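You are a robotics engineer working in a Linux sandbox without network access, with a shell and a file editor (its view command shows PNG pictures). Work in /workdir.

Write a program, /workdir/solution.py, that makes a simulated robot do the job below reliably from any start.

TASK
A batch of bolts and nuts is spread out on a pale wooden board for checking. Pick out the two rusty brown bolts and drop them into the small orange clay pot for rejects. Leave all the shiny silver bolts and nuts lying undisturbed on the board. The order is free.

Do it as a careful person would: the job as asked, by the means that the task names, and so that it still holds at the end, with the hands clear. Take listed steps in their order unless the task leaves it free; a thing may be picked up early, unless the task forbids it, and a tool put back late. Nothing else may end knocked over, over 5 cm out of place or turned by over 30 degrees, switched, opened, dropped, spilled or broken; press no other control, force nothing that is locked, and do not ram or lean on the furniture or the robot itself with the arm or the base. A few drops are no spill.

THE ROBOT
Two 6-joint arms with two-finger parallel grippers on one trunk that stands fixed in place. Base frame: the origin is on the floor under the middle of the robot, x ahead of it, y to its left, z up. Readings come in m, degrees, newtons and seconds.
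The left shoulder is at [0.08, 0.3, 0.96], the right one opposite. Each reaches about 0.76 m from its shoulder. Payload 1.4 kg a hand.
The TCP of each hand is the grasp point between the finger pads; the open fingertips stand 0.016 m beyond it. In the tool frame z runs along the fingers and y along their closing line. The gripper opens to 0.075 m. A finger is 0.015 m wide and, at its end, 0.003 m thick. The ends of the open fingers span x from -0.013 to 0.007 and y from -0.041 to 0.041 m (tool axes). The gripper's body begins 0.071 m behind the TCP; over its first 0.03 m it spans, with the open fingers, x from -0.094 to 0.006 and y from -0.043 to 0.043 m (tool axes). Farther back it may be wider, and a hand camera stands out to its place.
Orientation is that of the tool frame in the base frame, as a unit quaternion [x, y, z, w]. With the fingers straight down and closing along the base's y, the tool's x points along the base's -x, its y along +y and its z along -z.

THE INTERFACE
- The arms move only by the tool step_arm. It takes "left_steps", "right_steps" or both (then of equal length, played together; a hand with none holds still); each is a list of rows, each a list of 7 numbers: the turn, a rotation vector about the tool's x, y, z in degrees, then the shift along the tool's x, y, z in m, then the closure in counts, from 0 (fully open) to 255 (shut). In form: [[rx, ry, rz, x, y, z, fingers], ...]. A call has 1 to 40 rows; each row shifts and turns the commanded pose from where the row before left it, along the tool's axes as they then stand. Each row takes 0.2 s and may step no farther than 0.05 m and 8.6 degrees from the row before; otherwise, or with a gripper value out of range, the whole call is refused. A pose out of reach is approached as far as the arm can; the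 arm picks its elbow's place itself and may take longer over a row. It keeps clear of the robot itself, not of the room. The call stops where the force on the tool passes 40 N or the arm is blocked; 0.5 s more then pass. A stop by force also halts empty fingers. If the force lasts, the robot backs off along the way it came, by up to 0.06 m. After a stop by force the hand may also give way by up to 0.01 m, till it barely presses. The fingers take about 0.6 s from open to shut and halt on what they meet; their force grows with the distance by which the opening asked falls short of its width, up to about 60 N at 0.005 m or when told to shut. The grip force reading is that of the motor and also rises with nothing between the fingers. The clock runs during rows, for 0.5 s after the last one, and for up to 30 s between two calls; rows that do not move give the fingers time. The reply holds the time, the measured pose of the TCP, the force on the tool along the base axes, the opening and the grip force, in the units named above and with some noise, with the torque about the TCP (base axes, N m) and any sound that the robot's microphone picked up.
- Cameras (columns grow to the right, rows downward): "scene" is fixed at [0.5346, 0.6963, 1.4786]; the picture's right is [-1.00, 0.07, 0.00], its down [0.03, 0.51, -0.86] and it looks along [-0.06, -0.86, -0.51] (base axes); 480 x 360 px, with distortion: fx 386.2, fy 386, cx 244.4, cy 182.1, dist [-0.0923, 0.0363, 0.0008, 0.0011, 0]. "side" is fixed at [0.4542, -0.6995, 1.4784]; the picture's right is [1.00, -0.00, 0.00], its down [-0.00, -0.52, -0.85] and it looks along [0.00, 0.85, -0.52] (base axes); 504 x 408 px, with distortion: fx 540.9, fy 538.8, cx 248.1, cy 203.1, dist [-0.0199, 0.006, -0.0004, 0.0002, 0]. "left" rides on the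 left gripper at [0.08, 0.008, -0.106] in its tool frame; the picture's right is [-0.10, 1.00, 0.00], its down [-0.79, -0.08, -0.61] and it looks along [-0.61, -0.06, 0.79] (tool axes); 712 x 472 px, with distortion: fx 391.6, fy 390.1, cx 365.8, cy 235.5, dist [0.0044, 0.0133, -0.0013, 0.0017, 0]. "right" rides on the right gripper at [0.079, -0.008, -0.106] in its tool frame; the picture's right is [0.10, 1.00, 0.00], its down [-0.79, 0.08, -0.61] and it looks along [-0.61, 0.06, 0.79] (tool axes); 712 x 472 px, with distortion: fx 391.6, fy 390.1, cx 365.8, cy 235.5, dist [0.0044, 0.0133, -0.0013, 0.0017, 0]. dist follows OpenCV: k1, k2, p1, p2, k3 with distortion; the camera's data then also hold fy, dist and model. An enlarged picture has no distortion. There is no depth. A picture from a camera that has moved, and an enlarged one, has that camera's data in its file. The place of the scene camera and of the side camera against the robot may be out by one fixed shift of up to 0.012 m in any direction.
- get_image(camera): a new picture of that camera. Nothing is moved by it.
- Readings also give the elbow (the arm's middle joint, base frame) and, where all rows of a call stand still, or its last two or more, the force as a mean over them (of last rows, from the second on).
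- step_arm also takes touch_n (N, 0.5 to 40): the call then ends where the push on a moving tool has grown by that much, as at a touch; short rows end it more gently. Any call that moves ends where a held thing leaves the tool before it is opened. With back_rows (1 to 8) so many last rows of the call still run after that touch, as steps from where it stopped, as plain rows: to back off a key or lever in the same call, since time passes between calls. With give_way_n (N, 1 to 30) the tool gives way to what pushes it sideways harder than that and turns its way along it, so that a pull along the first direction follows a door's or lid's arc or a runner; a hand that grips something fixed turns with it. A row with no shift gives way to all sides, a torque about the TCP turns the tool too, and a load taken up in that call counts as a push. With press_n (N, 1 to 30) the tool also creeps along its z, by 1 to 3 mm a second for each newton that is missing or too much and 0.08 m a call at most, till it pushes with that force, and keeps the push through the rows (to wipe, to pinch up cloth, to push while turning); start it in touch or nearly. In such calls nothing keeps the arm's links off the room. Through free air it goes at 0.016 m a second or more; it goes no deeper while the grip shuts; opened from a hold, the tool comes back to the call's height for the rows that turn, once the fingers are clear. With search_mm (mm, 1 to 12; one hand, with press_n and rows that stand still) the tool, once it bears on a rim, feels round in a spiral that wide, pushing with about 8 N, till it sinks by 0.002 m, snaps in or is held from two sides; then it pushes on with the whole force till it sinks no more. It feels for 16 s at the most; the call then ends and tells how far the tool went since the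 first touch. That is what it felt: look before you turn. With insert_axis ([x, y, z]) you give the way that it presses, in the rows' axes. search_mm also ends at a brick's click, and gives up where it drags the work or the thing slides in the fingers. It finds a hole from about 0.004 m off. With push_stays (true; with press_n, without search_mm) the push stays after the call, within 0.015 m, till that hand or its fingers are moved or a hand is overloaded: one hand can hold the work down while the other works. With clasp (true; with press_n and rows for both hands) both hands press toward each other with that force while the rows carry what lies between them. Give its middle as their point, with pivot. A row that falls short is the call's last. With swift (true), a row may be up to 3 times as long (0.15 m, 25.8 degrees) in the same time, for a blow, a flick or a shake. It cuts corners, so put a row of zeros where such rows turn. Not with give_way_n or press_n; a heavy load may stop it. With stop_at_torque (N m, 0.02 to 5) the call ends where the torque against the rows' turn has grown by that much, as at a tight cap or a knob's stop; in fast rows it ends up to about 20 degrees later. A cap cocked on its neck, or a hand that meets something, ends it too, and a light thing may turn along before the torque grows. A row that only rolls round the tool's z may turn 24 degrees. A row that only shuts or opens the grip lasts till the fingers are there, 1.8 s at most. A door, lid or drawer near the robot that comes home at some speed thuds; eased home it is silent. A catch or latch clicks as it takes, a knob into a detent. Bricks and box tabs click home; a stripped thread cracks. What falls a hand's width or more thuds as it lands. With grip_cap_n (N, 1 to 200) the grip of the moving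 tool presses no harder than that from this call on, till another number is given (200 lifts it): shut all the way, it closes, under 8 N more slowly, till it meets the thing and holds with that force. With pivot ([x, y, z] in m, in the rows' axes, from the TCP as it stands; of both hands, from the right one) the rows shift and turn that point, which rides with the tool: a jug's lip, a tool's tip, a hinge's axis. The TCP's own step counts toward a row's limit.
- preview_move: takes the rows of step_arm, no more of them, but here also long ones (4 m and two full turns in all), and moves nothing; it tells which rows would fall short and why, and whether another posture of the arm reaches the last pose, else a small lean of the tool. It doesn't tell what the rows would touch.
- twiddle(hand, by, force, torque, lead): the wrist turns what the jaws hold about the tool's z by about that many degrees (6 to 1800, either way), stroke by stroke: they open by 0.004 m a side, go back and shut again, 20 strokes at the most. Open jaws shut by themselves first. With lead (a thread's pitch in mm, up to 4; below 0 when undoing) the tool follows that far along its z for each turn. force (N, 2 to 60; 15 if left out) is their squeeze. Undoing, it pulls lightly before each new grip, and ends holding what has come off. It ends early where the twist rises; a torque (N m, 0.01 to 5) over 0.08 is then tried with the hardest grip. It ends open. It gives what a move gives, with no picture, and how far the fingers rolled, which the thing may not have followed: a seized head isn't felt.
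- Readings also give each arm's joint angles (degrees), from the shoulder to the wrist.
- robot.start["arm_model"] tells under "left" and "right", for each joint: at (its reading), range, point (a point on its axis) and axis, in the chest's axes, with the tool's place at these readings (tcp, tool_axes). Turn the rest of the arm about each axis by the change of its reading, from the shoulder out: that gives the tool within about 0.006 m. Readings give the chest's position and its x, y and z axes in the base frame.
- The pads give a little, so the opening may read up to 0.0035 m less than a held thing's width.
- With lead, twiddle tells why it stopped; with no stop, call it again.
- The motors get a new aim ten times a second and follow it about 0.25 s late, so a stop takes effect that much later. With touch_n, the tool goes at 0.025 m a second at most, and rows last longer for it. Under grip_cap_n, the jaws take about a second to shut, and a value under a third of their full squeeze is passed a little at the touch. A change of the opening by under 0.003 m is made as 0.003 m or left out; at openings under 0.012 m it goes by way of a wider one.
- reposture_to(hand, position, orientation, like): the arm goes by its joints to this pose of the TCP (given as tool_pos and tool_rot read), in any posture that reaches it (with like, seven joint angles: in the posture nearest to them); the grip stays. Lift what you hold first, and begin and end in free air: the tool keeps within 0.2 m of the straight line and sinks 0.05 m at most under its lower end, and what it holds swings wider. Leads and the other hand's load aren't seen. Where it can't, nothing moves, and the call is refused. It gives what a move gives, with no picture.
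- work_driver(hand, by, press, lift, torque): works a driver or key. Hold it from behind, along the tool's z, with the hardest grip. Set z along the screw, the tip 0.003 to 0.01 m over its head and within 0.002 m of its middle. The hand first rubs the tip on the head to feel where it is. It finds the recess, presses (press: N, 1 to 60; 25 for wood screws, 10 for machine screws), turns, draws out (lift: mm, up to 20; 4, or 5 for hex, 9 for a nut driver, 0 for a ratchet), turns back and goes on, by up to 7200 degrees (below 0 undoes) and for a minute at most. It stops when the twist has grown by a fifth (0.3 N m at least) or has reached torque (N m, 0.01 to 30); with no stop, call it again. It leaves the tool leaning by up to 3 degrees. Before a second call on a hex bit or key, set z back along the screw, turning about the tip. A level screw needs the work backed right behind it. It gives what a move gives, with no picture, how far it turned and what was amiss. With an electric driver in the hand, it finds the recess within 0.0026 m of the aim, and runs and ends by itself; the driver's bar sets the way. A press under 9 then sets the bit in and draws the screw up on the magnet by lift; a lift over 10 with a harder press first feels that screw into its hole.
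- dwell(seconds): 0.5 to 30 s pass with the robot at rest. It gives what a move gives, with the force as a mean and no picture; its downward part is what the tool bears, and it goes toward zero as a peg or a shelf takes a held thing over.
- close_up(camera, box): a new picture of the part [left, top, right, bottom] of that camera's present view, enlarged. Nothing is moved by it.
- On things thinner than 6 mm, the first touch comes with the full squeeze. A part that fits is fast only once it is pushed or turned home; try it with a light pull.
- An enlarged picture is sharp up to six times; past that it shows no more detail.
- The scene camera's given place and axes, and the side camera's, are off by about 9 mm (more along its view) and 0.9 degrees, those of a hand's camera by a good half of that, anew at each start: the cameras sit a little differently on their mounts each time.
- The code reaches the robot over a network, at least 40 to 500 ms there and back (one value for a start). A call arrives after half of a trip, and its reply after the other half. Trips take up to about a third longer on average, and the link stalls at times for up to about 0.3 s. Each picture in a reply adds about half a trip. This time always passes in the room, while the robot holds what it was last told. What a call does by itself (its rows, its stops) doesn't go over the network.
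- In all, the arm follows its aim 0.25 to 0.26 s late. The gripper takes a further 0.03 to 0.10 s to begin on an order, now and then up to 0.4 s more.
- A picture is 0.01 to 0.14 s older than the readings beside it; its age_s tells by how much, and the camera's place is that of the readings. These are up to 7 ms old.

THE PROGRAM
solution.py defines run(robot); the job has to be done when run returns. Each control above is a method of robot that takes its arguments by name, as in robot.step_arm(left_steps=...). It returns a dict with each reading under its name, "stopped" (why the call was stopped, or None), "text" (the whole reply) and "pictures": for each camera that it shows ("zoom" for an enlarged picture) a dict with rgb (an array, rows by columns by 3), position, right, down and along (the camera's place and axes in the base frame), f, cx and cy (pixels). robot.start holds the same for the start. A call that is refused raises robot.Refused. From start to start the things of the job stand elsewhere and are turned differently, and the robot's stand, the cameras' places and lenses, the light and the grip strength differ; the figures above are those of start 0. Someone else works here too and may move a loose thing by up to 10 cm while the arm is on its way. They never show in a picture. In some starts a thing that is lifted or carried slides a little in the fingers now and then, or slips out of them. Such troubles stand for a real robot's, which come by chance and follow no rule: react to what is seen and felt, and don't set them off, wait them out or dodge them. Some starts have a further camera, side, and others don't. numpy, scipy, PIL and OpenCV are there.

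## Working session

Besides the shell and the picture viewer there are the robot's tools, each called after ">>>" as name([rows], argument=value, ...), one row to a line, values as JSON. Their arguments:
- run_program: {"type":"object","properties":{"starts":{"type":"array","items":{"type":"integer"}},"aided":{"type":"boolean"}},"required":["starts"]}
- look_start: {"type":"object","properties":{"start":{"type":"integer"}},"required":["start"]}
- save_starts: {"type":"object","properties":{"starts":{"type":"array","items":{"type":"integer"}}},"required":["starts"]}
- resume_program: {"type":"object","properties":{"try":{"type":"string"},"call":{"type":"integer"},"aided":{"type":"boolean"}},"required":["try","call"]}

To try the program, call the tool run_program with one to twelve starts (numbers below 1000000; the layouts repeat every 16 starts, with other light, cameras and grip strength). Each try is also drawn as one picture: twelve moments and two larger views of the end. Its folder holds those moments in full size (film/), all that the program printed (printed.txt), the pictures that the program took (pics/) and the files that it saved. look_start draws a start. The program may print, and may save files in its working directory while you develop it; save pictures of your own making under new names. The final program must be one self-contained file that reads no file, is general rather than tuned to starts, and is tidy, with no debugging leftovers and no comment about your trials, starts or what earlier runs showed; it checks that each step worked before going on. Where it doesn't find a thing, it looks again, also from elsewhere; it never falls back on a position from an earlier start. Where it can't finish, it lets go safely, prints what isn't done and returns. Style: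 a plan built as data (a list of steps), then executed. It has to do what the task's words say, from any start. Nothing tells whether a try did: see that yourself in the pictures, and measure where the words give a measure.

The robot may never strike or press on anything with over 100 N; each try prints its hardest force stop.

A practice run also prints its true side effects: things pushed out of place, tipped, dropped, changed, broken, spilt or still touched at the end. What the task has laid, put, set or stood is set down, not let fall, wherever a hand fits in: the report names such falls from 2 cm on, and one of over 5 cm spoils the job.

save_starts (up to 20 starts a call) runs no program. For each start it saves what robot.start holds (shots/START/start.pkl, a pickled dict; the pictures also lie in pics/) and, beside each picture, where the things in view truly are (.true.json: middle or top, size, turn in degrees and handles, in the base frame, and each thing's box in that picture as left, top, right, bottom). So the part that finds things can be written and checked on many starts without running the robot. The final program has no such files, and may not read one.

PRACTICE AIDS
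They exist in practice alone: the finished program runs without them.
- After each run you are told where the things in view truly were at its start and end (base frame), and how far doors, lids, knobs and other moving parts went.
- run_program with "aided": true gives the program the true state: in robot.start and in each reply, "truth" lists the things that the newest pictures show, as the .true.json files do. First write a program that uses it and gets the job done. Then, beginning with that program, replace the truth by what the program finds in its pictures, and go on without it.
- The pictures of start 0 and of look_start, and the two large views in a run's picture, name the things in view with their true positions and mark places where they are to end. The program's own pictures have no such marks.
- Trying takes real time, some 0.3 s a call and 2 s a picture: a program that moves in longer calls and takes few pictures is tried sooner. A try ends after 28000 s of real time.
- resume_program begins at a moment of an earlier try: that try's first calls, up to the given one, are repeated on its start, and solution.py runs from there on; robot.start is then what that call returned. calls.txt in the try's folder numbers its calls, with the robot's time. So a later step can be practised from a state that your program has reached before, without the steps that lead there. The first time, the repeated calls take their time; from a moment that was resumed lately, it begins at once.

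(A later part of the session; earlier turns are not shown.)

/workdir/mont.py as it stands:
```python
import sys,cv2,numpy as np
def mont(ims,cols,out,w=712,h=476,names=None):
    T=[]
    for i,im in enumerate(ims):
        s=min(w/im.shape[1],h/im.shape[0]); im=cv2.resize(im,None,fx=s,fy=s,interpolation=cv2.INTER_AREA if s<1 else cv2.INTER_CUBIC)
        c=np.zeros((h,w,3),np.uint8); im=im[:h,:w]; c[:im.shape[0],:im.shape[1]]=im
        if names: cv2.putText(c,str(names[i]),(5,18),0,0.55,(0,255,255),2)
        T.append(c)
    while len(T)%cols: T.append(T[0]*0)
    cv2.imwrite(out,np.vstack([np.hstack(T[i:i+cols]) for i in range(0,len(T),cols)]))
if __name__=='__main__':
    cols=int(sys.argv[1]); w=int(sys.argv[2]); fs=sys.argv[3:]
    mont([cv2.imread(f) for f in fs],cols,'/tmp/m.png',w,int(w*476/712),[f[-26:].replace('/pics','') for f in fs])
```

```bash
cd /workdir && cat main.py
```

```text
"""Pick the rusty bolts off the board and drop them into the clay pot.

The hand cameras find bolts and pot by colour and place them by fitting their silhouettes.
Each round builds a list of steps from what is seen and felt; a step that fails its check
ends the round, and the next one starts from a fresh look. Units: metres and degrees.
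"""
import itertools
from collections import namedtuple

import cv2
import numpy as np
from scipy.ndimage import map_coordinates
from scipy.optimize import least_squares
from scipy.spatial.transform import Rotation

# The job
BOLT_COUNT = 2
MAX_ROUNDS = 10
WORK_HEIGHT = 0.88          # rough height of a workbench; the pictures refine it

# The things
HEAD_RADIUS, HEAD_THICKNESS, SHANK_RADIUS = 0.0103, 0.0053, 0.0055
HEAD_RISE = 0.0099          # middle of a lying bolt's head above its support
POT_HEIGHT = 0.0805

# The hand; all poses are those of the fingertips' corner on the camera's side
TIP = np.array([0.006, 0.0, 0.016])
CAMERA = np.array([0.08, 0.0, -0.106]) - TIP
FULL_OPENING = 0.075
UP = np.array([0.0, 0.0, 1.0])
HOVER = (0.007, 0.045)      # how far behind and above a grasp the fingers are lined up

# Redness, log(R/G), above that of the bench
RUST_RED, CLAY_RED, PLASTIC_RED = 0.15, 0.25, 0.62

# Viewpoints as (azimuth toward the other arm, radius from the shoulder, height, tilt)
CLEAR_OF_BENCH = (0, 0.34, 0.96, 10)
PARKED = (-30, 0.38, 1.08, 28)
CALIBRATION_VIEWS = [(0, 0.36, 1.02, 20), (12, 0.36, 1.04, 22), (-12, 0.36, 1.02, 20),
                     (22, 0.36, 1.02, 20), (-25, 0.36, 1.02, 20)]
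SURVEY_VIEWS = [(12, 0.38, 1.08, 28), (28, 0.40, 1.08, 28), (-14, 0.38, 1.08, 28), (10, 0.32, 1.04, 20)]

Pose = namedtuple("Pose", "tip turn")
Grasp = namedtuple("Grasp", "pose heading tilt opening cost")
Step = namedtuple("Step", "action arguments", defaults=[()])


class Setback(Exception):
    """A step did not pass its check."""


# ---------------------------------------------------------------- geometry

def direction(heading):
    """Level unit vector(s) with that heading."""
    angle = np.radians(heading)
    return np.stack([np.cos(angle), np.sin(angle), np.zeros_like(angle)], axis=-1)


def azimuth(vector):
    return np.degrees(np.arctan2(vector[1], vector[0]))


def wrapped(angle):
    return (angle + 180) % 360 - 180


def tool_turn(heading, tilt, lean=0.0):
    """Fingers tilted from straight down toward the heading, and leant sideways."""
    angles = np.stack(np.broadcast_arrays(heading, lean, 180 - np.asarray(tilt)), axis=-1)
    return Rotation.from_euler("ZXY", angles, degrees=True)


class Arm:
    """Kinematics of one arm, for many poses at once."""

    ELBOW = 2
    SEED = np.radians([0, 45, 70, 25, 90, 0])

    def __init__(self, model, chest, chest_axes):
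        joints = [i for i, axis in enumerate(model["axis"]) if any(axis)]
        axes = np.array(model["axis"])[joints] @ chest_axes
        self.axes = axes / np.linalg.norm(axes, axis=1, keepdims=True)
        self.points = np.array(model["point"])[joints] @ chest_axes + chest
        self.home = np.radians(model["at"])[joints]
        self.ranges = np.array(model["range"], float)[joints]
        self.tool = Rotation.from_matrix((np.array(model["tool_axes"]) @ chest_axes).T)
        self.tip = np.array(model["tcp"]) @ chest_axes + chest + self.tool.apply(TIP)
        self.base = self.points[0] * [1, 1, 0]

    def forward(self, angles):
        """The poses at these joint angles, with each joint's point and axis."""
        turn, shift = Rotation.identity(len(angles)), np.zeros((len(angles), 3))
        points, axes = [], []
        for point, axis, change in zip(self.points, self.axes, (angles - self.home).T):
            points.append(turn.apply(point) + shift)
            axes.append(turn.apply(axis))
            turn = turn * Rotation.from_rotvec(np.outer(change, axis))
            shift = points[-1] - turn.apply(point)
        return Pose(turn.apply(self.tip) + shift, turn * self.tool), np.stack(points, 1), np.stack(axes, 1)

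    def joint_step(self, angles, poses, turn_weight, reluctance):
        """One damped least-squares step toward the poses, and the error that it starts from."""
        now, points, axes = self.forward(angles)
        error = np.hstack([poses.tip - now.tip, turn_weight * (poses.turn * now.turn.inv()).as_rotvec()])
        effect = np.concatenate([np.cross(axes, now.tip[:, None] - points), turn_weight * axes], axis=2)
        normal = effect @ effect.transpose(0, 2, 1) + np.eye(6) * np.square(reluctance)
        return np.linalg.solve(normal, effect @ error[..., None])[..., 0], np.linalg.norm(error, axis=1)

    def solve(self, poses, margin=0.5, least_elbow=26):
        """Joint angles for the poses, and whether each is reached within the margins."""
        low, high = self.ranges[:, 0] + margin, self.ranges[:, 1] - margin
        low[self.ELBOW] = least_elbow
        angles = np.tile(self.SEED, (len(np.atleast_2d(poses.tip)), 1))
        for _ in range(24):
            step, error = self.joint_step(angles, poses, 0.2, 0.003)
            step /= np.maximum(1, np.abs(step).max(axis=1, keepdims=True) / 0.3)
            angles = np.clip(angles + step, np.radians(low), np.radians(high))
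        return angles, error < 3e-4

    def reaches(self, poses):
        """Whether each pose is reached with room left for corrections."""
        return self.solve(poses, margin=7, least_elbow=38)[1]

    def nudged(self, pose, offset):
        """The pose with its tip shifted a little, sparing the shoulder, whose friction spoils small steps."""
        angles, goal = self.solve(pose)[0], Pose(pose.tip + offset, pose.turn)
        for _ in range(2):
            angles += self.joint_step(angles, goal, 0.01, [0.003, 0.1, 0.003, 0.003, 0.1, 0.1])[0]
        tips, turns = self.forward(angles)[0]
        return Pose(tips[0], turns[0])

    def path(self, start, goal, pace):
        """Eased poses from start to goal: straight where the joints allow, else by the joints."""
        swing = (start.turn.inv() * goal.turn).as_rotvec()
        count = max(np.linalg.norm(goal.tip - start.tip) / pace, np.degrees(np.linalg.norm(swing)) / 4.5)
        share = (1 - np.cos(np.linspace(0, np.pi, int(min(count, 36)) + 2)))[:, None] / 2
        poses = Pose(start.tip + share * (goal.tip - start.tip), start.turn * Rotation.from_rotvec(share * swing))
        angles, reached = self.solve(poses)
        if not reached[-1]:
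            raise Setback("the pose is out of reach")
        if reached.all() or not reached[0]:
            return poses
        return self.forward(angles[0] + share * (angles[-1] - angles[0]))[0]


# ---------------------------------------------------------------- seeing

class View:
    """One picture with its camera; shift corrects the camera's place, in its own axes."""

    def __init__(self, picture, shift, bench_colour=None):
        self.axes = np.array([picture["right"], picture["down"], picture["along"]], float)
        self.origin = np.array(picture["position"]) + shift @ self.axes
        self.focal = np.array([picture["f"], picture.get("fy", picture["f"])])
        self.centre = np.array([picture["cx"], picture["cy"]])
        self.dist = np.array(picture.get("dist", np.zeros(5)), float)
        self.rgb = cv2.GaussianBlur(np.float32(picture["rgb"]), (0, 0), 0.7) + 4
        red, yellow = np.log(self.rgb[..., 0] / self.rgb[..., 1]), np.log(self.rgb[..., 1] / self.rgb[..., 2])
        if bench_colour is None:
            wood = (yellow > 0.2) & (red > 0.08) & (red < 0.4)
            bench_colour = np.median(red[wood]), np.median(yellow[wood])
        self.bench_colour = bench_colour
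        self.red, self.yellow = red - bench_colour[0], yellow - bench_colour[1]

    def project(self, points):
        local = (points - self.origin) @ self.axes.T
        depth = np.maximum(local[..., 2], 0.01)
        x, y = local[..., 0] / depth, local[..., 1] / depth
        k1, k2, p1, p2, k3 = self.dist
        r2 = np.minimum(x * x + y * y, 2.0)
        radial = 1 + r2 * (k1 + r2 * (k2 + r2 * k3))
        return np.stack([x * radial + 2 * p1 * x * y + p2 * (r2 + 2 * x * x),
                         y * radial + 2 * p2 * x * y + p1 * (r2 + 2 * y * y)], axis=-1) * self.focal + self.centre

    def ray(self, pixel):
        flat = cv2.undistortPoints(((pixel - self.centre) / self.focal).reshape(1, 1, 2), np.eye(3), self.dist)
        return np.append(flat, 1.0) @ self.axes

    def silhouette(self, parts, grow=0):
        """Mask of the convex parts as the camera would see them."""
        mask = np.zeros(self.red.shape, np.uint8)
        for part in parts:
            cv2.fillConvexPoly(mask, cv2.convexHull(np.int32(self.project(part).round())), 1)
        return grown(mask, grow)

    def outlines(self, level, least_area, hidden=False):
        """Sub-pixel outlines of the patches redder than level, without their hidden stretches."""
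        hidden = grown(self.red > PLASTIC_RED, 3) | hidden
        count, labels, stats, _ = cv2.connectedComponentsWithStats(np.uint8((self.red > level) & ~hidden))
        unsure = np.pad(grown(hidden, 2)[2:-2, 2:-2], 2, constant_values=True)
        for label in range(1, count):
            left, top, width, height, area = stats[label]
            if area < least_area:
                continue
            left, top = max(left - 7, 0), max(top - 7, 0)
            window = np.s_[top:top + height + 14, left:left + width + 14]
            patch, red = labels[window] == label, self.red[window]
            around = min(np.percentile(red[grown(patch, 6) & ~grown(patch, 3)], 70), 0.08)
            edge = around + 0.4 * (np.percentile(red[patch], 60) - around)
            fine = cv2.resize(np.where(grown(patch, 2), red - edge, -0.1), None, fx=4, fy=4)
            contours = cv2.findContours(np.uint8(fine > 0), cv2.RETR_EXTERNAL, cv2.CHAIN_APPROX_NONE)[0]
            points = (max(contours, key=len)[:, 0] + 0.5) / 4 - 0.5 + [left, top]
            points = points[~unsure[np.int32(points[:, 1]), np.int32(points[:, 0])]]
            if len(points) > 100:
                yield points[np.linspace(0, len(points) - 1, 100).astype(int)]


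def grown(mask, radius):
    return cv2.dilate(np.uint8(mask), np.ones((2 * radius + 1, 2 * radius + 1), np.uint8)) > 0


def ring(radius, height, corners):
    angles = np.arange(corners) * 2 * np.pi / corners
    return np.stack([radius * np.cos(angles), radius * np.sin(angles), np.full(corners, height)], axis=1)


class Bolt(namedtuple("Bolt", "x y z yaw droop roll length")):
    """A lying hex bolt, placed by the middle of its head's top; yaw points along the shank."""

    HEAD = np.vstack([ring(HEAD_RADIUS, 0, 6), ring(HEAD_RADIUS, HEAD_THICKNESS, 6)])
    SHANK = ring(SHANK_RADIUS, 0, 12)

    @property
    def place(self):
        return np.array(self[:3])

    @property
    def middle(self):
        """The point of the support under the bolt's middle."""
        return self.place + direction(self.yaw) * self.length / 2 - HEAD_RISE * UP

    def parts(self):
        turn = Rotation.from_euler("ZYZ", [self.yaw, 90 + self.droop, self.roll], degrees=True).as_matrix()
        shank = np.vstack([self.SHANK + HEAD_THICKNESS * UP, self.SHANK + self.length * UP])
        return [part @ turn.T + self.place for part in (self.HEAD, shank)]


class Pot(namedtuple("Pot", "x y z lean_x lean_y")):
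    """A flower pot, placed by the middle of its mouth."""

    BODY = np.vstack([ring(0.0305, -POT_HEIGHT, 32), ring(0.0423, -0.0145, 32)])
    LIP = np.vstack([ring(0.0468, -0.0125, 32), ring(0.0468, 0, 32)])

    @property
    def place(self):
        return np.array(self[:3])

    def parts(self):
        turn = Rotation.from_rotvec([self.lean_x, self.lean_y, 0], degrees=True).as_matrix()
        return [part @ turn.T + self.place for part in (self.BODY, self.LIP)]


def gaps(view, outline, thing):
    """Signed distance in pixels of each outline point from the thing's silhouette."""
    distances = []
    for part in thing.parts():
        pixels = view.project(part)
        hull = pixels[cv2.convexHull(np.float32(pixels), returnPoints=False)[:, 0]]
        normals = (np.roll(hull, -1, axis=0) - hull)[:, ::-1] * [1, -1]
        normals /= np.linalg.norm(normals, axis=1, keepdims=True) + 1e-12
        distances.append((outline @ normals.T - (hull * normals).sum(axis=1)).max(axis=1))
    return np.min(distances, axis=0)


def fitted(view, outline, start, prior, spread, softness):
    """The (cost, thing) that best explains the outline, given prior values and their spreads."""
    def thing_at(deviation):
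        return type(start)(*(np.array(prior) + deviation * spread))

    def misfit(deviation):
        gap = gaps(view, outline, thing_at(deviation))
        return np.append(np.sign(gap) * softness * np.sqrt(np.log1p((gap / softness) ** 2)), deviation)

    result = least_squares(misfit, (np.array(start) - prior) / spread, ftol=1e-3, max_nfev=25)
    return result.cost, thing_at(result.x)


def onto_outline(view, outline, thing):
    """The thing shifted so that it appears where the outline is, and as large."""
    points = np.vstack(thing.parts())
    line = view.ray((outline.min(axis=0) + outline.max(axis=0)) / 2)
    body = points - (points.min(axis=0) + points.max(axis=0)) / 2
    size = np.linalg.norm(np.ptp(view.project(body + view.origin + 0.25 * line), axis=0))
    depth = 0.25 * size / np.linalg.norm(np.ptp(outline, axis=0))
    place = thing.place + body[0] - points[0] + view.origin + depth * line
    return thing._replace(x=place[0], y=place[1], z=place[2])


def explains(view, outline, thing, level, hidden=False):
    """Whether the thing's silhouette follows the outline and is mostly of its colour."""
    inside = view.silhouette(thing.parts()) & ~np.asarray(hidden)
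    on_edge = np.abs(gaps(view, outline, thing)) < 1.0 + np.ptp(outline, axis=0).max() / 100
    return on_edge.mean() > 0.55 and inside.any() and (view.red[inside] > level).mean() > 0.6


def looks_rusty(view, bolt):
    """Whether the bolt is wholly in the picture, rust-coloured and lying on wood."""
    pixels = view.project(np.vstack(bolt.parts()))
    if (pixels < 0).any() or (pixels >= view.red.shape[::-1]).any():
        return False
    inside = view.silhouette(bolt.parts())
    around = grown(inside, 6) & ~grown(inside, 3)
    wood = (np.abs(view.red[around]) < RUST_RED) & (view.yellow[around] > -0.3)
    return np.median(view.red[inside]) < 0.42 and -0.24 < np.median(view.yellow[inside]) < 0.08 and wood.mean() > 0.3


def find_pot(view, expected=None, hidden=False):
    """The pot, or None."""
    found = []
    for outline in view.outlines(CLAY_RED, 1200, hidden):
        plain = Pot(0, 0, WORK_HEIGHT + POT_HEIGHT, 0, 0)
        for start in [onto_outline(view, outline, plain)] + ([expected] if expected else []):
            prior, spread = plain._replace(x=start.x, y=start.y), [0.1, 0.1, 0.02, 3, 3]
            for softness in (5.0, 0.7):
< truncated lines 317-392 >
...-------------- moving

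class Hand:
    """One arm with its gripper and camera. aim is the commanded pose, pose the measured one."""

    def __init__(self, robot, name):
        start = robot.start
        self.robot, self.name = robot, name
        self.arm = Arm(start["arm_model"][name], np.array(start["chest position"]), np.array(start["chest axes"]))
        self.opening = FULL_OPENING
        self.shift, self.bench_colour = np.zeros(3), None
        self.read(start)
        self.aim = self.pose

    def read(self, reply):
        turn = Rotation.from_quat(reply[self.name + "_tool_rot"])
        self.pose = Pose(np.array(reply[self.name + "_tool_pos"]) + turn.apply(TIP), turn)
        self.width = reply[self.name + "_grip_width"]

    @property
    def holding(self):
        return self.opening == 0 and self.width > 0.005

    def look(self):
        picture = self.robot.get_image(camera=self.name)["pictures"][self.name]
        return View(picture, self.shift, self.bench_colour)

    def play(self, motions):
        closure = round(255 * (1 - self.opening / FULL_OPENING))
        rows = [[*map(float, motion), closure] for motion in motions]
        try:
            reply = self.robot.step_arm(**{self.name + "_steps": rows})
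        except self.robot.Refused as refusal:
            raise Setback(f"a move was refused: {refusal}") from refusal
        self.read(reply)
        if reply["stopped"] or any("out of reach" in key for key in reply):
            self.aim = self.pose
            raise Setback(f"the {self.name} arm stopped: {reply['stopped'] or 'out of reach'}")

    def move(self, goal, pace=0.025):
        tips, turns = self.arm.path(self.aim, goal, pace)
        backward = turns[:-1].inv()
        shifts = backward.apply(np.diff(tips - turns.apply(TIP), axis=0))
        self.play([*np.hstack([(backward * turns[1:]).as_rotvec(degrees=True), shifts]), np.zeros(6)])
        self.aim = goal

    def shift_by(self, offset):
        self.move(Pose(self.aim.tip + offset, self.aim.turn), pace=0.015)

    def nudge(self, offset):
        self.move(self.arm.nudged(self.aim, offset), pace=0.008)

    def set_fingers(self, opening):
        self.opening = opening
        self.play(np.zeros((4, 6)))

    def settle(self, tip, heading, tolerance):
        """Correct the command till the tip is within the (ahead, sideways, up) tolerance."""
        frame = np.array([direction(heading), direction(heading + 90), UP])
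        for _ in range(6):
            if (np.abs(frame @ (tip - self.pose.tip)) <= tolerance).all():
                return
            self.nudge(0.9 * (tip - self.pose.tip))
        if (np.abs(frame @ (tip - self.pose.tip)) > 2 * np.array(tolerance)).any():
            raise Setback("the hand does not settle")

    def lower_to(self, tip):
        """Come down in gentle steps, not pressing on what is met; gives the height that is left."""
        unanswered = 0.0
        for _ in range(10):
            gap, height = tip - self.pose.tip, self.pose.tip[2]
            if gap[2] > -0.001 or unanswered > 0.009:
                break
            drop = max(-0.75 * gap[2], 0.002)
            self.nudge(gap * [0.6, 0.6, 0] * (gap[2] < -0.004) - drop * UP)
            unanswered = unanswered + drop if height - self.pose.tip[2] < 0.2 * drop else 0.0
        return self.pose.tip[2] - tip[2]

    def go_to_viewpoint(self, inward, radius, height, tilt):
        heading = -np.sign(self.arm.base[1]) * inward
        self.move(Pose(self.arm.base + radius * direction(heading) + height * UP, tool_turn(heading, tilt)))

    def heading_to(self, place):
        return azimuth(place - self.arm.base)

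    def steepest_pose(self, tip, heading, least_tilt, most_tilt, camera_floor=0.0):
        """The reachable pose with the least tilt, raised to keep the camera above its floor; or None."""
        turns = tool_turn(heading, np.arange(least_tilt, most_tilt + 1.0, 2))
        tips = tip + np.outer(np.maximum(0, camera_floor - tip[2] - turns.apply(CAMERA)[:, 2]), UP)
        reached = np.flatnonzero(self.arm.reaches(Pose(tips, turns)))
        return Pose(tips[reached[0]], turns[reached[0]]) if len(reached) else None


# ---------------------------------------------------------------- choosing poses

def hover_offset(heading, back, up):
    return up * UP - back * direction(heading)


def grasp_tips(bolt, heading, tilt, lean, opening):
    """Where the fingertips stand to take the shank just clear of the head."""
    head_first = np.abs(wrapped(heading - bolt.yaw)) < 90
    along = np.where(head_first, np.maximum(0.0135 + 0.0155 * np.tan(np.radians(tilt)), 0.022), 0.034)
    rise = np.abs(np.sin(np.radians(lean))) * (opening / 2 + 0.0025)
    aside = -np.tan(np.radians(lean)) * (rise - 0.0075)
    return (bolt.place + np.multiply.outer(along, direction(bolt.yaw)) + np.multiply.outer(rise - HEAD_RISE, UP)
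            + np.asarray(aside)[..., None] * direction(heading + 90))


def choose_grasp(hand, bolt):
    """The cheapest reachable grasp of the bolt, or None."""
    options = itertools.product((0, 180), (0, -10, 10, -20, 20, -32, 32), range(0, 57, 4), (0, -12, 12, -22, 22))
    end, skew, tilt, lean = np.array(list(options), float).T
    heading = wrapped(bolt.yaw + end + skew)
    opening = 0.025 + 0.00025 * np.abs(skew)
    tips, turns = grasp_tips(bolt, heading, tilt, lean, opening), tool_turn(heading, tilt, lean)
    cost = (np.abs(skew) / 7 + np.abs(lean) / 5 + np.maximum(tilt - 44, 0) / 3.5 + np.abs(tilt - 30) / 40)
    usable = np.flatnonzero(np.abs(wrapped(heading - hand.heading_to(bolt.place))) < 100)
    for back, up in ((0, 0), HOVER):
        if len(usable):
            raised = tips[usable] + hover_offset(heading[usable], back, up)
            usable = usable[hand.arm.reaches(Pose(raised, turns[usable]))]
    if not len(usable):
        return None
    best = usable[cost[usable].argmin()]
    return Grasp(Pose(tips[best], turns[best]), heading[best], tilt[best], opening[best], cost[best])


def release_pose(hand, pot, grasp_tilt):
    """Over the pot's mouth, tilted up so that the bolt goes in end first; or None."""
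    heading = hand.heading_to(pot.place)
    tip = pot.place + 0.014 * direction(heading) + 0.022 * UP
    return hand.steepest_pose(tip, heading, min(grasp_tilt + 30, 74), 90, camera_floor=pot.z - 0.012)


# ---------------------------------------------------------------- the job

class Job:
    """What is known of the work, the steps that do it, and the plans made of them."""

    def __init__(self, robot):
        self.hands = [Hand(robot, "left"), Hand(robot, "right")]
        self.hand = self.bolt = self.pot = self.grasp = None
        self.dropped = 0

    # Plans

    def plan_setup(self):
        return [Step(self.calibrate, (hand,)) for hand in self.hands]

    def plan_round(self):
        """The next steps, or none when no rusty bolt is left to take."""
        if self.hand and self.hand.holding:
            return self.plan_delivery()
        if not self.survey():
            return []
        idle = next(hand for hand in self.hands if hand is not self.hand)
        return [Step(idle.go_to_viewpoint, PARKED),
                Step(self.inspect_bolt),
                Step(self.hover),
                Step(self.line_up, (0.024, (0.004, 0.002, 0.004))),
                Step(self.straddle),
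                Step(self.grip),
                Step(self.lift)]

    def plan_delivery(self):
        return [Step(self.approach_pot),
                Step(self.hold_over_pot),
                Step(self.release)]

    # Steps

    def calibrate(self, hand):
        """Raise the hand; learn its camera's true place and the bench's colour in it."""
        hand.go_to_viewpoint(*CLEAR_OF_BENCH)
        shifts, colours = [], []
        for viewpoint in CALIBRATION_VIEWS:
            hand.go_to_viewpoint(*viewpoint)
            view = hand.look()
            colours.append(view.bench_colour)
            shift = camera_shift(view, hand.pose, hand.width)
            if shift is None:
                continue
            agreeing = [other for other in shifts if np.linalg.norm(other - shift) < 0.003]
            if agreeing:
                hand.shift, hand.bench_colour = np.mean(agreeing + [shift], axis=0), np.median(colours, axis=0)
                return
            shifts.append(shift)
        raise Setback(f"the {hand.name} camera does not show the fingertips")

    def survey(self):
        """Look over the bench and choose a bolt and a hand; False if there is none to take."""
        pots, sightings = {}, []
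        for viewpoint in SURVEY_VIEWS:
            for hand in self.hands:
                hand.opening = FULL_OPENING
                hand.go_to_viewpoint(*viewpoint)
                view = hand.look()
                pot = find_pot(view)
                sightings += [(hand, bolt) for bolt in find_bolts(view, pot)]
                if pot:
                    pots.setdefault(hand, pot)
            if pots and self.choose(sightings, pots):
                return True
            if self.dropped >= BOLT_COUNT and not sightings:
                break
        return False

    def choose(self, sightings, pots):
        options = []
        for hand, (witness, bolt) in itertools.product(self.hands, sightings):
            pot = pots.get(hand) or next(iter(pots.values()))
            grasp = choose_grasp(hand, bolt)
            if grasp:
                cost = grasp.cost + 0.5 * (witness is not hand) + 8 * (release_pose(hand, pot, 0) is None)
                options.append((cost, hand, bolt, pot, grasp))
        if options:
            _, self.hand, self.bolt, self.pot, self.grasp = min(options, key=lambda option: option[0])
        return bool(options)

    def inspect_bolt(self):
        """Look at the bolt from nearby and choose the grasp."""
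        hand, heading = self.hand, self.hand.heading_to(self.bolt.middle)
        pose = hand.steepest_pose(self.bolt.middle + hover_offset(heading, 0.08, 0.095), heading, 28, 60)
        if pose is None:
            raise Setback("the bolt is out of reach")
        hand.move(pose)
        view = hand.look()
        pot = find_pot(view, self.pot)
        bolts = find_bolts(view, pot)
        if not bolts:
            raise Setback("no rusty bolt lies there")
        self.pot = pot or self.pot
        self.bolt = min(bolts, key=lambda bolt: np.linalg.norm(bolt.middle - self.bolt.middle))
        self.grasp = choose_grasp(hand, self.bolt)
        if self.grasp is None:
            raise Setback("the bolt is out of reach")

    def track_bolt(self):
        """Look again and shift the grasp with the bolt."""
        bolt = follow_bolt(self.hand.look(), self.bolt, self.pot)
        if bolt is None or abs(bolt.yaw - self.bolt.yaw) > 10:
            raise Setback("the bolt is not where it was")
        tip, turn = self.grasp.pose
        self.grasp = self.grasp._replace(pose=Pose(tip + bolt.middle - self.bolt.middle, turn))
        self.bolt = bolt

    def hover(self):
        """Stand the fingers above the grasp, just wide enough for the shank."""
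        hand, grasp = self.hand, self.grasp
        hand.opening = grasp.opening
        hand.move(Pose(grasp.pose.tip + hover_offset(grasp.heading, *HOVER), grasp.pose.turn), pace=0.012)
        self.track_bolt()

    def line_up(self, up, tolerance):
        self.hand.settle(self.grasp.pose.tip + up * UP, self.grasp.heading, tolerance)
        self.track_bolt()

    def straddle(self):
        """Lower the open fingers on either side of the shank, to just above its support."""
        hand, tip = self.hand, self.grasp.pose.tip
        hand.settle(tip + 0.02 * UP, self.grasp.heading, (0.003, 0.0015, 0.008))
        if hand.lower_to(tip + 0.0032 * UP) > 0.003:
            raise Setback("the fingers do not get down beside the bolt")

    def grip(self):
        hand = self.hand
        hand.set_fingers(0)
        if not hand.holding or hand.width > 0.023:
            hand.set_fingers(self.grasp.opening)
            raise Setback("the fingers did not close on the bolt")

    def lift(self):
        hand, grasp = self.hand, self.grasp
        hand.move(Pose(grasp.pose.tip + hover_offset(grasp.heading, 0.02, 0.05), hand.aim.turn), pace=0.008)
        self.check_held()

    def check_held(self):
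        if not self.hand.holding:
            raise Setback("the bolt slipped out")

    def look_at_pot(self):
        """The pot as the carrying hand sees it past its load, or None."""
        hand, view = self.hand, self.hand.look()
        grasp = self.grasp.pose
        load = [(hand.pose.turn * grasp.turn.inv()).apply(part - grasp.tip) + hand.pose.tip
                for part in self.bolt.parts()]
        return find_pot(view, self.pot, view.silhouette(load, 14))

    def approach_pot(self):
        """Carry the bolt to just short of the pot, and see where the pot stands now."""
        hand = self.hand
        outward = hand.heading_to(self.pot.place)
        slant = np.clip(wrapped(azimuth(self.pot.place - hand.pose.tip) - outward), -75, 75)
        poses = (hand.steepest_pose(self.pot.place + hover_offset(outward + slant, short, 0.065),
                                    outward + 0.25 * slant, 32, 58) for short in np.arange(0.09, 0.25, 0.025))
        pose = next(filter(None, poses), None)
        if pose is None:
            raise Setback("the pot is out of reach")
        hand.move(pose, pace=0.02)
        self.check_held()
        pot = self.look_at_pot()
        if pot is None:
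            raise Setback("the pot is not in view")
        self.pot = pot

    def hold_over_pot(self):
        hand, pose = self.hand, release_pose(self.hand, self.pot, self.grasp.tilt)
        if pose is None:
            raise Setback("the pot is out of reach")
        hand.move(Pose(np.maximum(pose.tip, (self.pot.z + 0.055) * UP - [1, 1, 0]), pose.turn), pace=0.012)
        hand.settle(pose.tip, hand.heading_to(self.pot.place), (0.005, 0.004, 0.006))
        self.check_held()
        self.look_at_pot()

    def release(self):
        hand = self.hand
        hand.set_fingers(0.04)
        self.dropped += 1
        hand.shift_by(hover_offset(hand.heading_to(self.pot.place), 0.04, 0.06))

    def recover(self):
        """Bring the working hand up, clear of the things on the bench."""
        hand = self.hand
        if hand and hand.pose.tip[2] < self.pot.z + 0.04:
            rise = self.pot.z + 0.05 - hand.pose.tip[2]
            hand.shift_by(hover_offset(hand.heading_to(hand.pose.tip), 0.4 * rise, rise))


def execute(plan):
    for step in plan:
        step.action(*step.arguments)


def run(robot):
    job = Job(robot)
    execute(job.plan_setup())
    for _ in range(MAX_ROUNDS):
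        try:
            plan = job.plan_round()
            if not plan:
                break
            execute(plan)
        except Setback as setback:
            print(f"Trying again: {setback}")
            job.recover()
    print(f"{job.dropped} dropped")
```

```bash
cd /workdir && cat tail.py mk.sh rep.sh vw.py util.py; ls runs
```

```text
# ======== development logging only ========
import pickle as _pk, traceback as _tb
_F = open("log.txt", "w", buffering=1); _V = []; _N = [0]
def _l(*a): print(*a, file=_F)
def _mm(v): return np.round(np.array(v) * 1000, 1).tolist()
_play, _look, _exec, _run = Hand.play, Hand.look, execute, run
_read = Hand.read
def _r(self, reply):
    _read(self, reply); self._last = reply
Hand.read = _r
_move = Hand.move
def _m(self, goal, pace=0.025):
    try: _move(self, goal, pace)
    finally:
        r = self._last; z = goal.turn.apply([0, 0, 1])
        _l(f"    move {self.name[0]} t{r.get('t')} goal", _mm(goal.tip), "tilt %.0f" % np.degrees(np.arccos(-z[2])), "err", _mm(self.pose.tip - goal.tip), "w", self.width, "F", r.get(self.name + "_contact_force"), "q", r.get(self.name + "_joint angles")[3:5], r["stopped"] or "", [(k, v) for k, v in r.items() if "reach" in k or "sound" in k or "hear" in k] or "")
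Hand.move = _m
_sf = Hand.set_fingers
def _s(self, o):
    try: _sf(self, o)
    finally:
        r = self._last; _l("    fingers", o, "w", self.width, "G", r.get(self.name + "_grasp_force"), "tip", _mm(self.pose.tip), r["stopped"] or "", [(k, v) for k, v in r.items() if "sound" in k or "hear" in k] or "")
Hand.set_fingers = _s
def _lk(self):
    p = self.robot.get_image(camera=self.name)["pictures"][self.name]
    _V.append(dict(h=self.name, pic=p, shift=self.shift, colour=self.bench_colour, tip=self.pose.tip, quat=self.pose.turn.as_quat(), width=self.width))
    _l(f"    look #{len(_V)-1} {self.name}")
    return View(p, self.shift, self.bench_colour)
Hand.look = _lk
def _fmt(x):
    if isinstance(x, Bolt): return f"Bolt{_mm(x.place)} yaw{wrapped(x.yaw):.1f} dr{x.droop:.1f} roll{x.roll:.0f} L{x.length*1e3:.0f}"
    if isinstance(x, Pot): return f"Pot{_mm(x.place)} lean {x.lean_x:.1f} {x.lean_y:.1f}"
    if isinstance(x, Grasp): return f"Grasp{_mm(x.pose.tip)} " + " ".join(f"{k}={v:.3g}" for k, v in x._asdict().items() if k != "pose")
    if isinstance(x, list): return "; ".join(map(_fmt, x))
    if isinstance(x, np.ndarray): return str(_mm(x))
    return str(x)
def _wrap(name):
    f = globals()[name]
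    def g(*a, **k):
        r = f(*a, **k); _l("     ", name, getattr(a[0], "name", ""), _fmt(r))
        if _V and name.startswith(("find", "follow")): _V[-1].setdefault("found", []).extend([(type(x).__name__, tuple(x)) for x in (r if isinstance(r, list) else [r]) if isinstance(x, (Bolt, Pot))])
        return r
    globals()[name] = g
for _n in ("find_pot", "find_bolts", "follow_bolt", "choose_grasp", "camera_shift", "find_free_spot"):
    if _n in globals(): _wrap(_n)
_grip = Job.grip
def grip(self):
    follow_bolt(self.hand.look(), self.bolt, self.pot); _grip(self)
Job.grip = grip
def execute(plan):
    for step in plan:
        _l("STEP", step.action.__name__, [a for a in step.arguments if not isinstance(a, Hand)])
        try: _exec([step])
        except Setback as e: _l("SETBACK", e); raise
def run(robot):
    try: _run(robot)
    except Exception: _l(_tb.format_exc()); raise
    finally: _pk.dump(_V, open("views.pkl", "wb"))
#!/bin/sh
cd /workdir && cat main.py tail.py > solution.py && python3 -m py_compile solution.py
#!/bin/sh
# short digest of runs: rep.sh 007
cd /workdir/runs; for d in $(ls -d $1_start* | sort -t t -k3 -n); do echo "== $d"; grep -E "SETBACK|Traceback|Error" $d/log.txt | cut -c1-200; done
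import sys,pickle,cv2,numpy as np
from mont import mont
import main as M
def load(run): return pickle.load(open(f'/workdir/runs/{run}/views.pkl','rb'))
def view(e): return M.View(e['pic'],e['shift'],e['colour'])
if __name__=='__main__':
    ims=[];names=[]
    for spec in sys.argv[1:]:
        run,idx=spec.split(':'); V=load(run)
        for i in map(int,idx.split(',')):
            e=V[i]; v=view(e); im=e['pic']['rgb'][...,::-1].copy()
            for n,t in e.get('found',[]):
                m=v.silhouette(getattr(M,n)(*t).parts()); cv2.drawContours(im,cv2.findContours(np.uint8(m),0,1)[0],-1,(0,255,0),1)
            ims.append(im[:280]); names.append(f"{run} #{i} {e['h']}")
    mont(ims,2,'/tmp/m.png',712,280,names)
import pickle,json,glob,numpy as np,cv2
def truth(s):
    seen={}
    for f in glob.glob(f'/workdir/shots/{s}/pics/*.true.json'):
        for o in json.load(open(f))['things']:
            seen[(o['name'],tuple(o['centre']))]=o
    return list(seen.values())
def start(s): return pickle.load(open(f'/workdir/shots/{s}/start.pkl','rb'))
def proj(p,P):
    P=np.atleast_2d(np.array(P,float))-np.array(p['position'])
    R=np.array([p['right'],p['down'],p['along']],float)
    c=P@R.T
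    x=c[:,0]/c[:,2]; y=c[:,1]/c[:,2]
    if p.get('dist') is not None:
        k1,k2,p1,p2,k3=p['dist']; r2=x*x+y*y; g=1+k1*r2+k2*r2*r2+k3*r2**3
        x,y=x*g+2*p1*x*y+p2*(r2+2*x*x), y*g+p1*(r2+2*y*y)+2*p2*x*y
    return np.c_[x*p['f']+p['cx'],y*p.get('fy',p['f'])+p['cy']]
def ortho(p,x0,x1,y0,y1,z,res):
    xs=np.arange(x1,x0,-res); ys=np.arange(y1,y0,-res)
    X,Y=np.meshgrid(xs,ys,indexing='ij')
    uv=proj(p,np.c_[X.ravel(),Y.ravel(),np.full(X.size,z)]).reshape(X.shape+(2,)).astype(np.float32)
    return cv2.remap(p['rgb'],uv[...,0],uv[...,1],cv2.INTER_CUBIC)
import sys
from mont import mont
def logs(pat='runs/003_start*'):
    for d in sorted(glob.glob('/workdir/'+pat),key=lambda d:int(d.split('start')[-1])):
        s=int(d.split('start')[-1]); L=pickle.load(open(d+'/log.pkl','rb'))
        yield s,L['log']
002_start0
003_start0
003_start1
003_start11
003_start13
003_start2
003_start3
003_start5
003_start9
004_start0
005_start0
005_start1
006_start1
007_start1
007_start12
007_start14
007_start5
008_start14
008_start2
008_start3
008_start4
008_start5
008_start6
008_start7
008_start8
```

```bash
cd /workdir && sed -n 308,398p main.py
```

```text
def find_pot(view, expected=None, hidden=False):
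    """The pot, or None."""
    found = []
    for outline in view.outlines(CLAY_RED, 1200, hidden):
        plain = Pot(0, 0, WORK_HEIGHT + POT_HEIGHT, 0, 0)
        for start in [onto_outline(view, outline, plain)] + ([expected] if expected else []):
            prior, spread = plain._replace(x=start.x, y=start.y), [0.1, 0.1, 0.02, 3, 3]
            for softness in (5.0, 0.7):
                cost, start = fitted(view, outline, start, prior, spread, softness)
            if abs(start.z - plain.z) < 0.06 and explains(view, outline, start, CLAY_RED, hidden):
                found.append((cost, start))
    return min(found)[1] if found else None


def find_bolts(view, pot):
    """All rusty bolts that lie at about the bench's height, outside the pot."""
    hidden = view.silhouette(pot.parts(), 3) if pot else False
    plain = Bolt(0, 0, WORK_HEIGHT + 0.02, 0, 5, 0, 0.06)
    spread = [0.1, 0.1, 0.02, 90, 3, 60, 0.005]
    bolts = []
    for outline in view.outlines(RUST_RED, 70, hidden):
        starts = [onto_outline(view, outline, plain._replace(yaw=yaw)) for yaw in range(0, 360, 30)]
        starts.sort(key=lambda start: np.abs(gaps(view, outline, start)).mean())
        fits = [fitted(view, outline, start, start._replace(z=plain.z), spread, 3.0) for start in starts[:5]]
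        rough = min(fits)[1]
        prior = plain._replace(x=rough.x, y=rough.y, yaw=rough.yaw)
        bolt = min(fitted(view, outline, rough._replace(roll=roll), prior, spread, 0.6) for roll in (0, 30))[1]
        if (abs(bolt.z - plain.z) < 0.06 and abs(bolt.length - plain.length) < 0.02
                and explains(view, outline, bolt, RUST_RED, hidden) and looks_rusty(view, bolt)):
            bolts.append(bolt)
    return bolts


def follow_bolt(view, bolt, pot):
    """A known bolt as placed by this closer view, or None if it isn't there."""
    hidden = view.silhouette(pot.parts()) & (view.red > CLAY_RED) & ~view.silhouette(bolt.parts(), 12)
    spread = [0.02, 0.02, 0.02, 5, 3, 30, 0.003]
    outlines = list(view.outlines(RUST_RED, 300, hidden))
    if not outlines:
        return None
    outline = min(outlines, key=lambda points: np.abs(gaps(view, points, bolt)).mean())
    fits = []
    for start in (bolt, onto_outline(view, outline, bolt)):
        rough = fitted(view, outline, start, bolt, spread, 5.0)[1]
        fits += [fitted(view, outline, rough._replace(roll=rough.roll + roll), bolt, spread, 0.6) for roll in (0, 30)]
    seen = min(fits)[1]
    if np.linalg.norm(seen.place - bolt.place) < 0.025 and explains(view, outline, seen, RUST_RED, hidden):
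        return seen
    return None


def find_fingertip(view, pose, opening, side):
    """The pixel of one fingertip's inner corner, and how clearly the finger's edges show."""
    corners = np.array([[-0.0016, 0.0066, -0.016], [0, 0.0024, 0], [0, 0, 0], [-0.009, 0, 0.0015]])
    pixels = view.project(pose.turn.apply((corners + [0, opening / 2, 0]) * [1, side, 1]) + pose.tip)
    slope_down, slope_right = np.gradient(np.sqrt(view.rgb[..., 0]))
    edges = []
    for begin, end in zip(pixels, pixels[1:]):
        outward = (end - begin)[::-1] * [1, -1] / np.linalg.norm(end - begin)
        outward *= np.sign(outward @ (begin - pixels.mean(axis=0)))
        contrast = np.clip(slope_right * outward[0] + slope_down * outward[1], -1, 2)
        edges.append((contrast, np.linspace(begin, end, 16)))
    best = np.zeros(2)
    for span, step in ((45, 1.0), (4, 0.25)):
        offsets = best + step * np.mgrid[-span:span + 1, -span:span + 1].reshape(2, -1).T
        scores = np.vstack([map_coordinates(contrast, (points + offsets[:, None]).T[::-1], order=1)
                            for contrast, points in edges]).mean(axis=0)
        best = offsets[scores.argmax()]
    return pixels[2] + best, scores.max()


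def camera_shift(view, pose, opening):
    """Where the camera sits against its given place, from the open fingertips; None if unclear."""
    tips = [find_fingertip(view, pose, opening, side) for side in (1, -1)]
    rays = np.array([view.ray(pixel) for pixel, _ in tips])
    span = pose.turn.apply([0, opening, 0])
    depths = np.linalg.lstsq((rays * [[1], [-1]]).T, span, rcond=None)[0]
    ends = rays * depths[:, None]
    shift = view.axes @ (pose.tip - ends.mean(axis=0) - view.origin)
    clear = min(score for _, score in tips) > 0.7 and np.linalg.norm(ends[0] - ends[1] - span) < 0.003
    return shift if clear and np.linalg.norm(shift) < 0.03 else None


# ---------------------------------------------------------------- moving

class Hand:
    """One arm with its gripper and camera. aim is the commanded pose, pose the measured one."""

    def __init__(self, robot, name):
        start = robot.start
        self.robot, self.name = robot, name
```

```bash
cd /workdir && cut -c1-210 runs/008_start5/log.txt | sed -n 1,110p
```

```text
STEP calibrate []
    move l t1.6 goal [400.0, 299.9, 960.0] tilt 10 err [-1.9, 2.0, -6.9] w 0.075 F [-0.8, 0.6, -2.4] q [86.6, 67.9]  
    move l t3.1 goal [420.0, 299.9, 1020.0] tilt 20 err [-0.7, 1.5, -5.1] w 0.075 F [-1.4, 0.8, -1.8] q [78.7, 69.8]  
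    look #0 left
      camera_shift  [2.9, -1.0, 0.7]
    move l t5.0 goal [412.1, 225.1, 1040.0] tilt 22 err [-0.6, 0.6, -3.5] w 0.075 F [0.0, 1.4, -1.6] q [75.7, 71.7]  
    look #1 left
      camera_shift  [2.4, -1.3, 0.5]
STEP calibrate []
    move r t6.9 goal [400.0, -300.1, 960.0] tilt 10 err [-0.6, 2.0, -6.4] w 0.075 F [-1.8, 0.7, -2.6] q [86.7, 67.4]  
    move r t8.6 goal [420.0, -300.1, 1020.0] tilt 20 err [-0.5, 1.6, -5.3] w 0.075 F [5.1, -0.3, 1.7] q [78.6, 69.9]  
    look #2 right
      camera_shift  [-1.4, -3.3, 2.9]
    move r t10.5 goal [412.1, -225.3, 1040.0] tilt 22 err [-0.7, -1.4, -5.1] w 0.075 F [0.0, -0.8, -1.4] q [75.9, 71.7]  
    look #3 right
      camera_shift  [-2.0, -3.4, 2.9]
    move l t12.1 goal [431.7, 220.9, 1080.0] tilt 28 err [-1.1, 0.4, -0.7] w 0.075 F [-3.4, 0.6, -2.9] q [65.4, 74.4]  
    look #4 left
      find_pot  Pot[601.9, -238.4, 937.6] lean 0.8 1.8
      find_bolts  Bolt[622.6, 116.0, 887.1] yaw-1.4 dr7.1 roll-2 L56; Bolt[636.3, 41.0, 893.8] yaw0.5 dr6.3 roll1 L60
    move r t14.3 goal [431.7, -221.1, 1080.0] tilt 28 err [-2.4, -1.4, 0.9] w 0.075 F [-4.1, -1.6, -5.2] q [65.4, 74.5]  
    look #5 right
      find_pot  Pot[618.8, -228.3, 979.5] lean 3.3 -4.3
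      find_bolts  Bolt[679.8, 54.8, 940.5] yaw10.9 dr8.9 roll1 L54; Bolt[660.5, 144.8, 940.5] yaw1.8 dr3.2 roll-5 L61
      choose_grasp left Grasp[651.0, 115.3, 877.2] heading=-1.44 tilt=44 opening=0.025 cost=0.35
      choose_grasp left Grasp[667.0, 40.4, 887.0] heading=0.498 tilt=48 opening=0.025 cost=3.99
      choose_grasp left None
      choose_grasp left Grasp[696.9, 146.0, 930.6] heading=1.76 tilt=56 opening=0.025 cost=4.08
      choose_grasp right None
      choose_grasp right Grasp[672.8, 42.1, 889.5] heading=0.498 tilt=56 opening=0.025 cost=8.48
      choose_grasp right None
      choose_grasp right None
STEP go_to_viewpoint [-30, 0.38, 1.08, 28]
    move r t19.5 goal [389.1, -490.1, 1080.0] tilt 28 err [-1.4, 3.6, 0.4] w 0.075 F [-5.9, 3.7, -5.3] q [65.8, 74.2]  
STEP inspect_bolt []
    move l t22.0 goal [574.1, 139.2, 972.2] tilt 32 err [-1.9, 3.3, 4.6] w 0.075 F [-5.8, 2.0, -3.6] q [44.5, 60.5]  
    look #6 left
      find_pot  None
      find_bolts  Bolt[626.0, 116.2, 897.1] yaw-0.8 dr6.4 roll0 L55; Bolt[644.6, 38.4, 899.3] yaw-0.4 dr6.8 roll-1 L63
      choose_grasp left Grasp[654.4, 115.8, 887.2] heading=-0.801 tilt=44 opening=0.025 cost=0.35
STEP hover []
    move l t25.8 goal [647.4, 115.9, 932.2] tilt 44 err [-1.5, 1.5, 6.2] w 0.0249 F [-3.6, 1.3, 0.5] q [44.2, 41.6]  
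    look #7 left
      follow_bolt  Bolt[626.7, 119.2, 901.7] yaw-0.8 dr6.6 roll1 L54
STEP line_up [0.024, (0.004, 0.002, 0.004)]
    move l t27.7 goal [655.2, 117.1, 911.9] tilt 45 err [-0.2, -0.8, 7.3] w 0.0249 F [0.4, -0.2, 0.9] q [48.8, 35.1]  
    move l t28.8 goal [654.8, 119.3, 908.9] tilt 45 err [-0.7, -1.6, 4.6] w 0.0249 F [1.2, -0.9, 1.3] q [50.1, 34.2]  
    look #8 left
      follow_bolt  Bolt[627.8, 120.8, 902.2] yaw-0.4 dr6.7 roll1 L54
STEP straddle []
    move l t30.1 goal [656.4, 121.9, 907.9] tilt 45 err [-2.1, -3.6, 5.1] w 0.0249 F [-4.0, 1.3, -0.1] q [49.7, 34.6]  
    move l t31.2 goal [657.8, 123.9, 907.3] tilt 45 err [-0.8, -3.7, 6.0] w 0.0249 F [-0.8, 0.5, 0.5] q [49.9, 33.9]  
    move l t32.4 goal [657.1, 124.2, 894.0] tilt 45 err [-0.9, -2.4, 5.4] w 0.0249 F [2.5, -1.6, 1.9] q [53.3, 30.8]  
    move l t33.5 goal [657.1, 124.2, 891.1] tilt 45 err [-0.3, -2.5, 7.4] w 0.0249 F [2.3, -1.1, 1.6] q [53.7, 30.3]  
    move l t34.5 goal [657.1, 124.2, 888.9] tilt 45 err [-1.1, -2.2, 6.2] w 0.0249 F [-2.0, 1.1, 1.0] q [54.4, 29.7]  
STEP grip []
    look #9 left
      follow_bolt  Bolt[627.4, 120.8, 902.2] yaw-2.0 dr8.4 roll2 L54
    fingers 0 w 0.0097 G 53.5 tip [656.0, 121.7, 895.2]  
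STEP lift []
    move l t39.0 goal [635.8, 120.9, 942.3] tilt 45 err [-2.4, 3.3, -18.9] w 0.0097 F [0.5, -0.3, -2.3] q [53.9, 37.0]  
STEP approach_pot []
    move l t42.7 goal [622.6, 0.7, 1002.6] tilt 58 err [-1.8, 3.7, -1.4] w 0.0097 F [-7.2, 3.1, -3.3] q [39.1, 38.5]  
    look #10 left
      find_pot  Pot[608.9, -237.8, 951.9] lean -1.4 1.2
STEP hold_over_pot []
SETBACK the pot is out of reach
STEP approach_pot []
SETBACK the pot is out of reach
STEP approach_pot []
SETBACK the pot is out of reach
STEP approach_pot []
SETBACK the pot is out of reach
STEP approach_pot []
SETBACK the pot is out of reach
STEP approach_pot []
SETBACK the pot is out of reach
STEP approach_pot []
SETBACK the pot is out of reach
STEP approach_pot []
SETBACK the pot is out of reach
STEP approach_pot []
SETBACK the pot is out of reach
```

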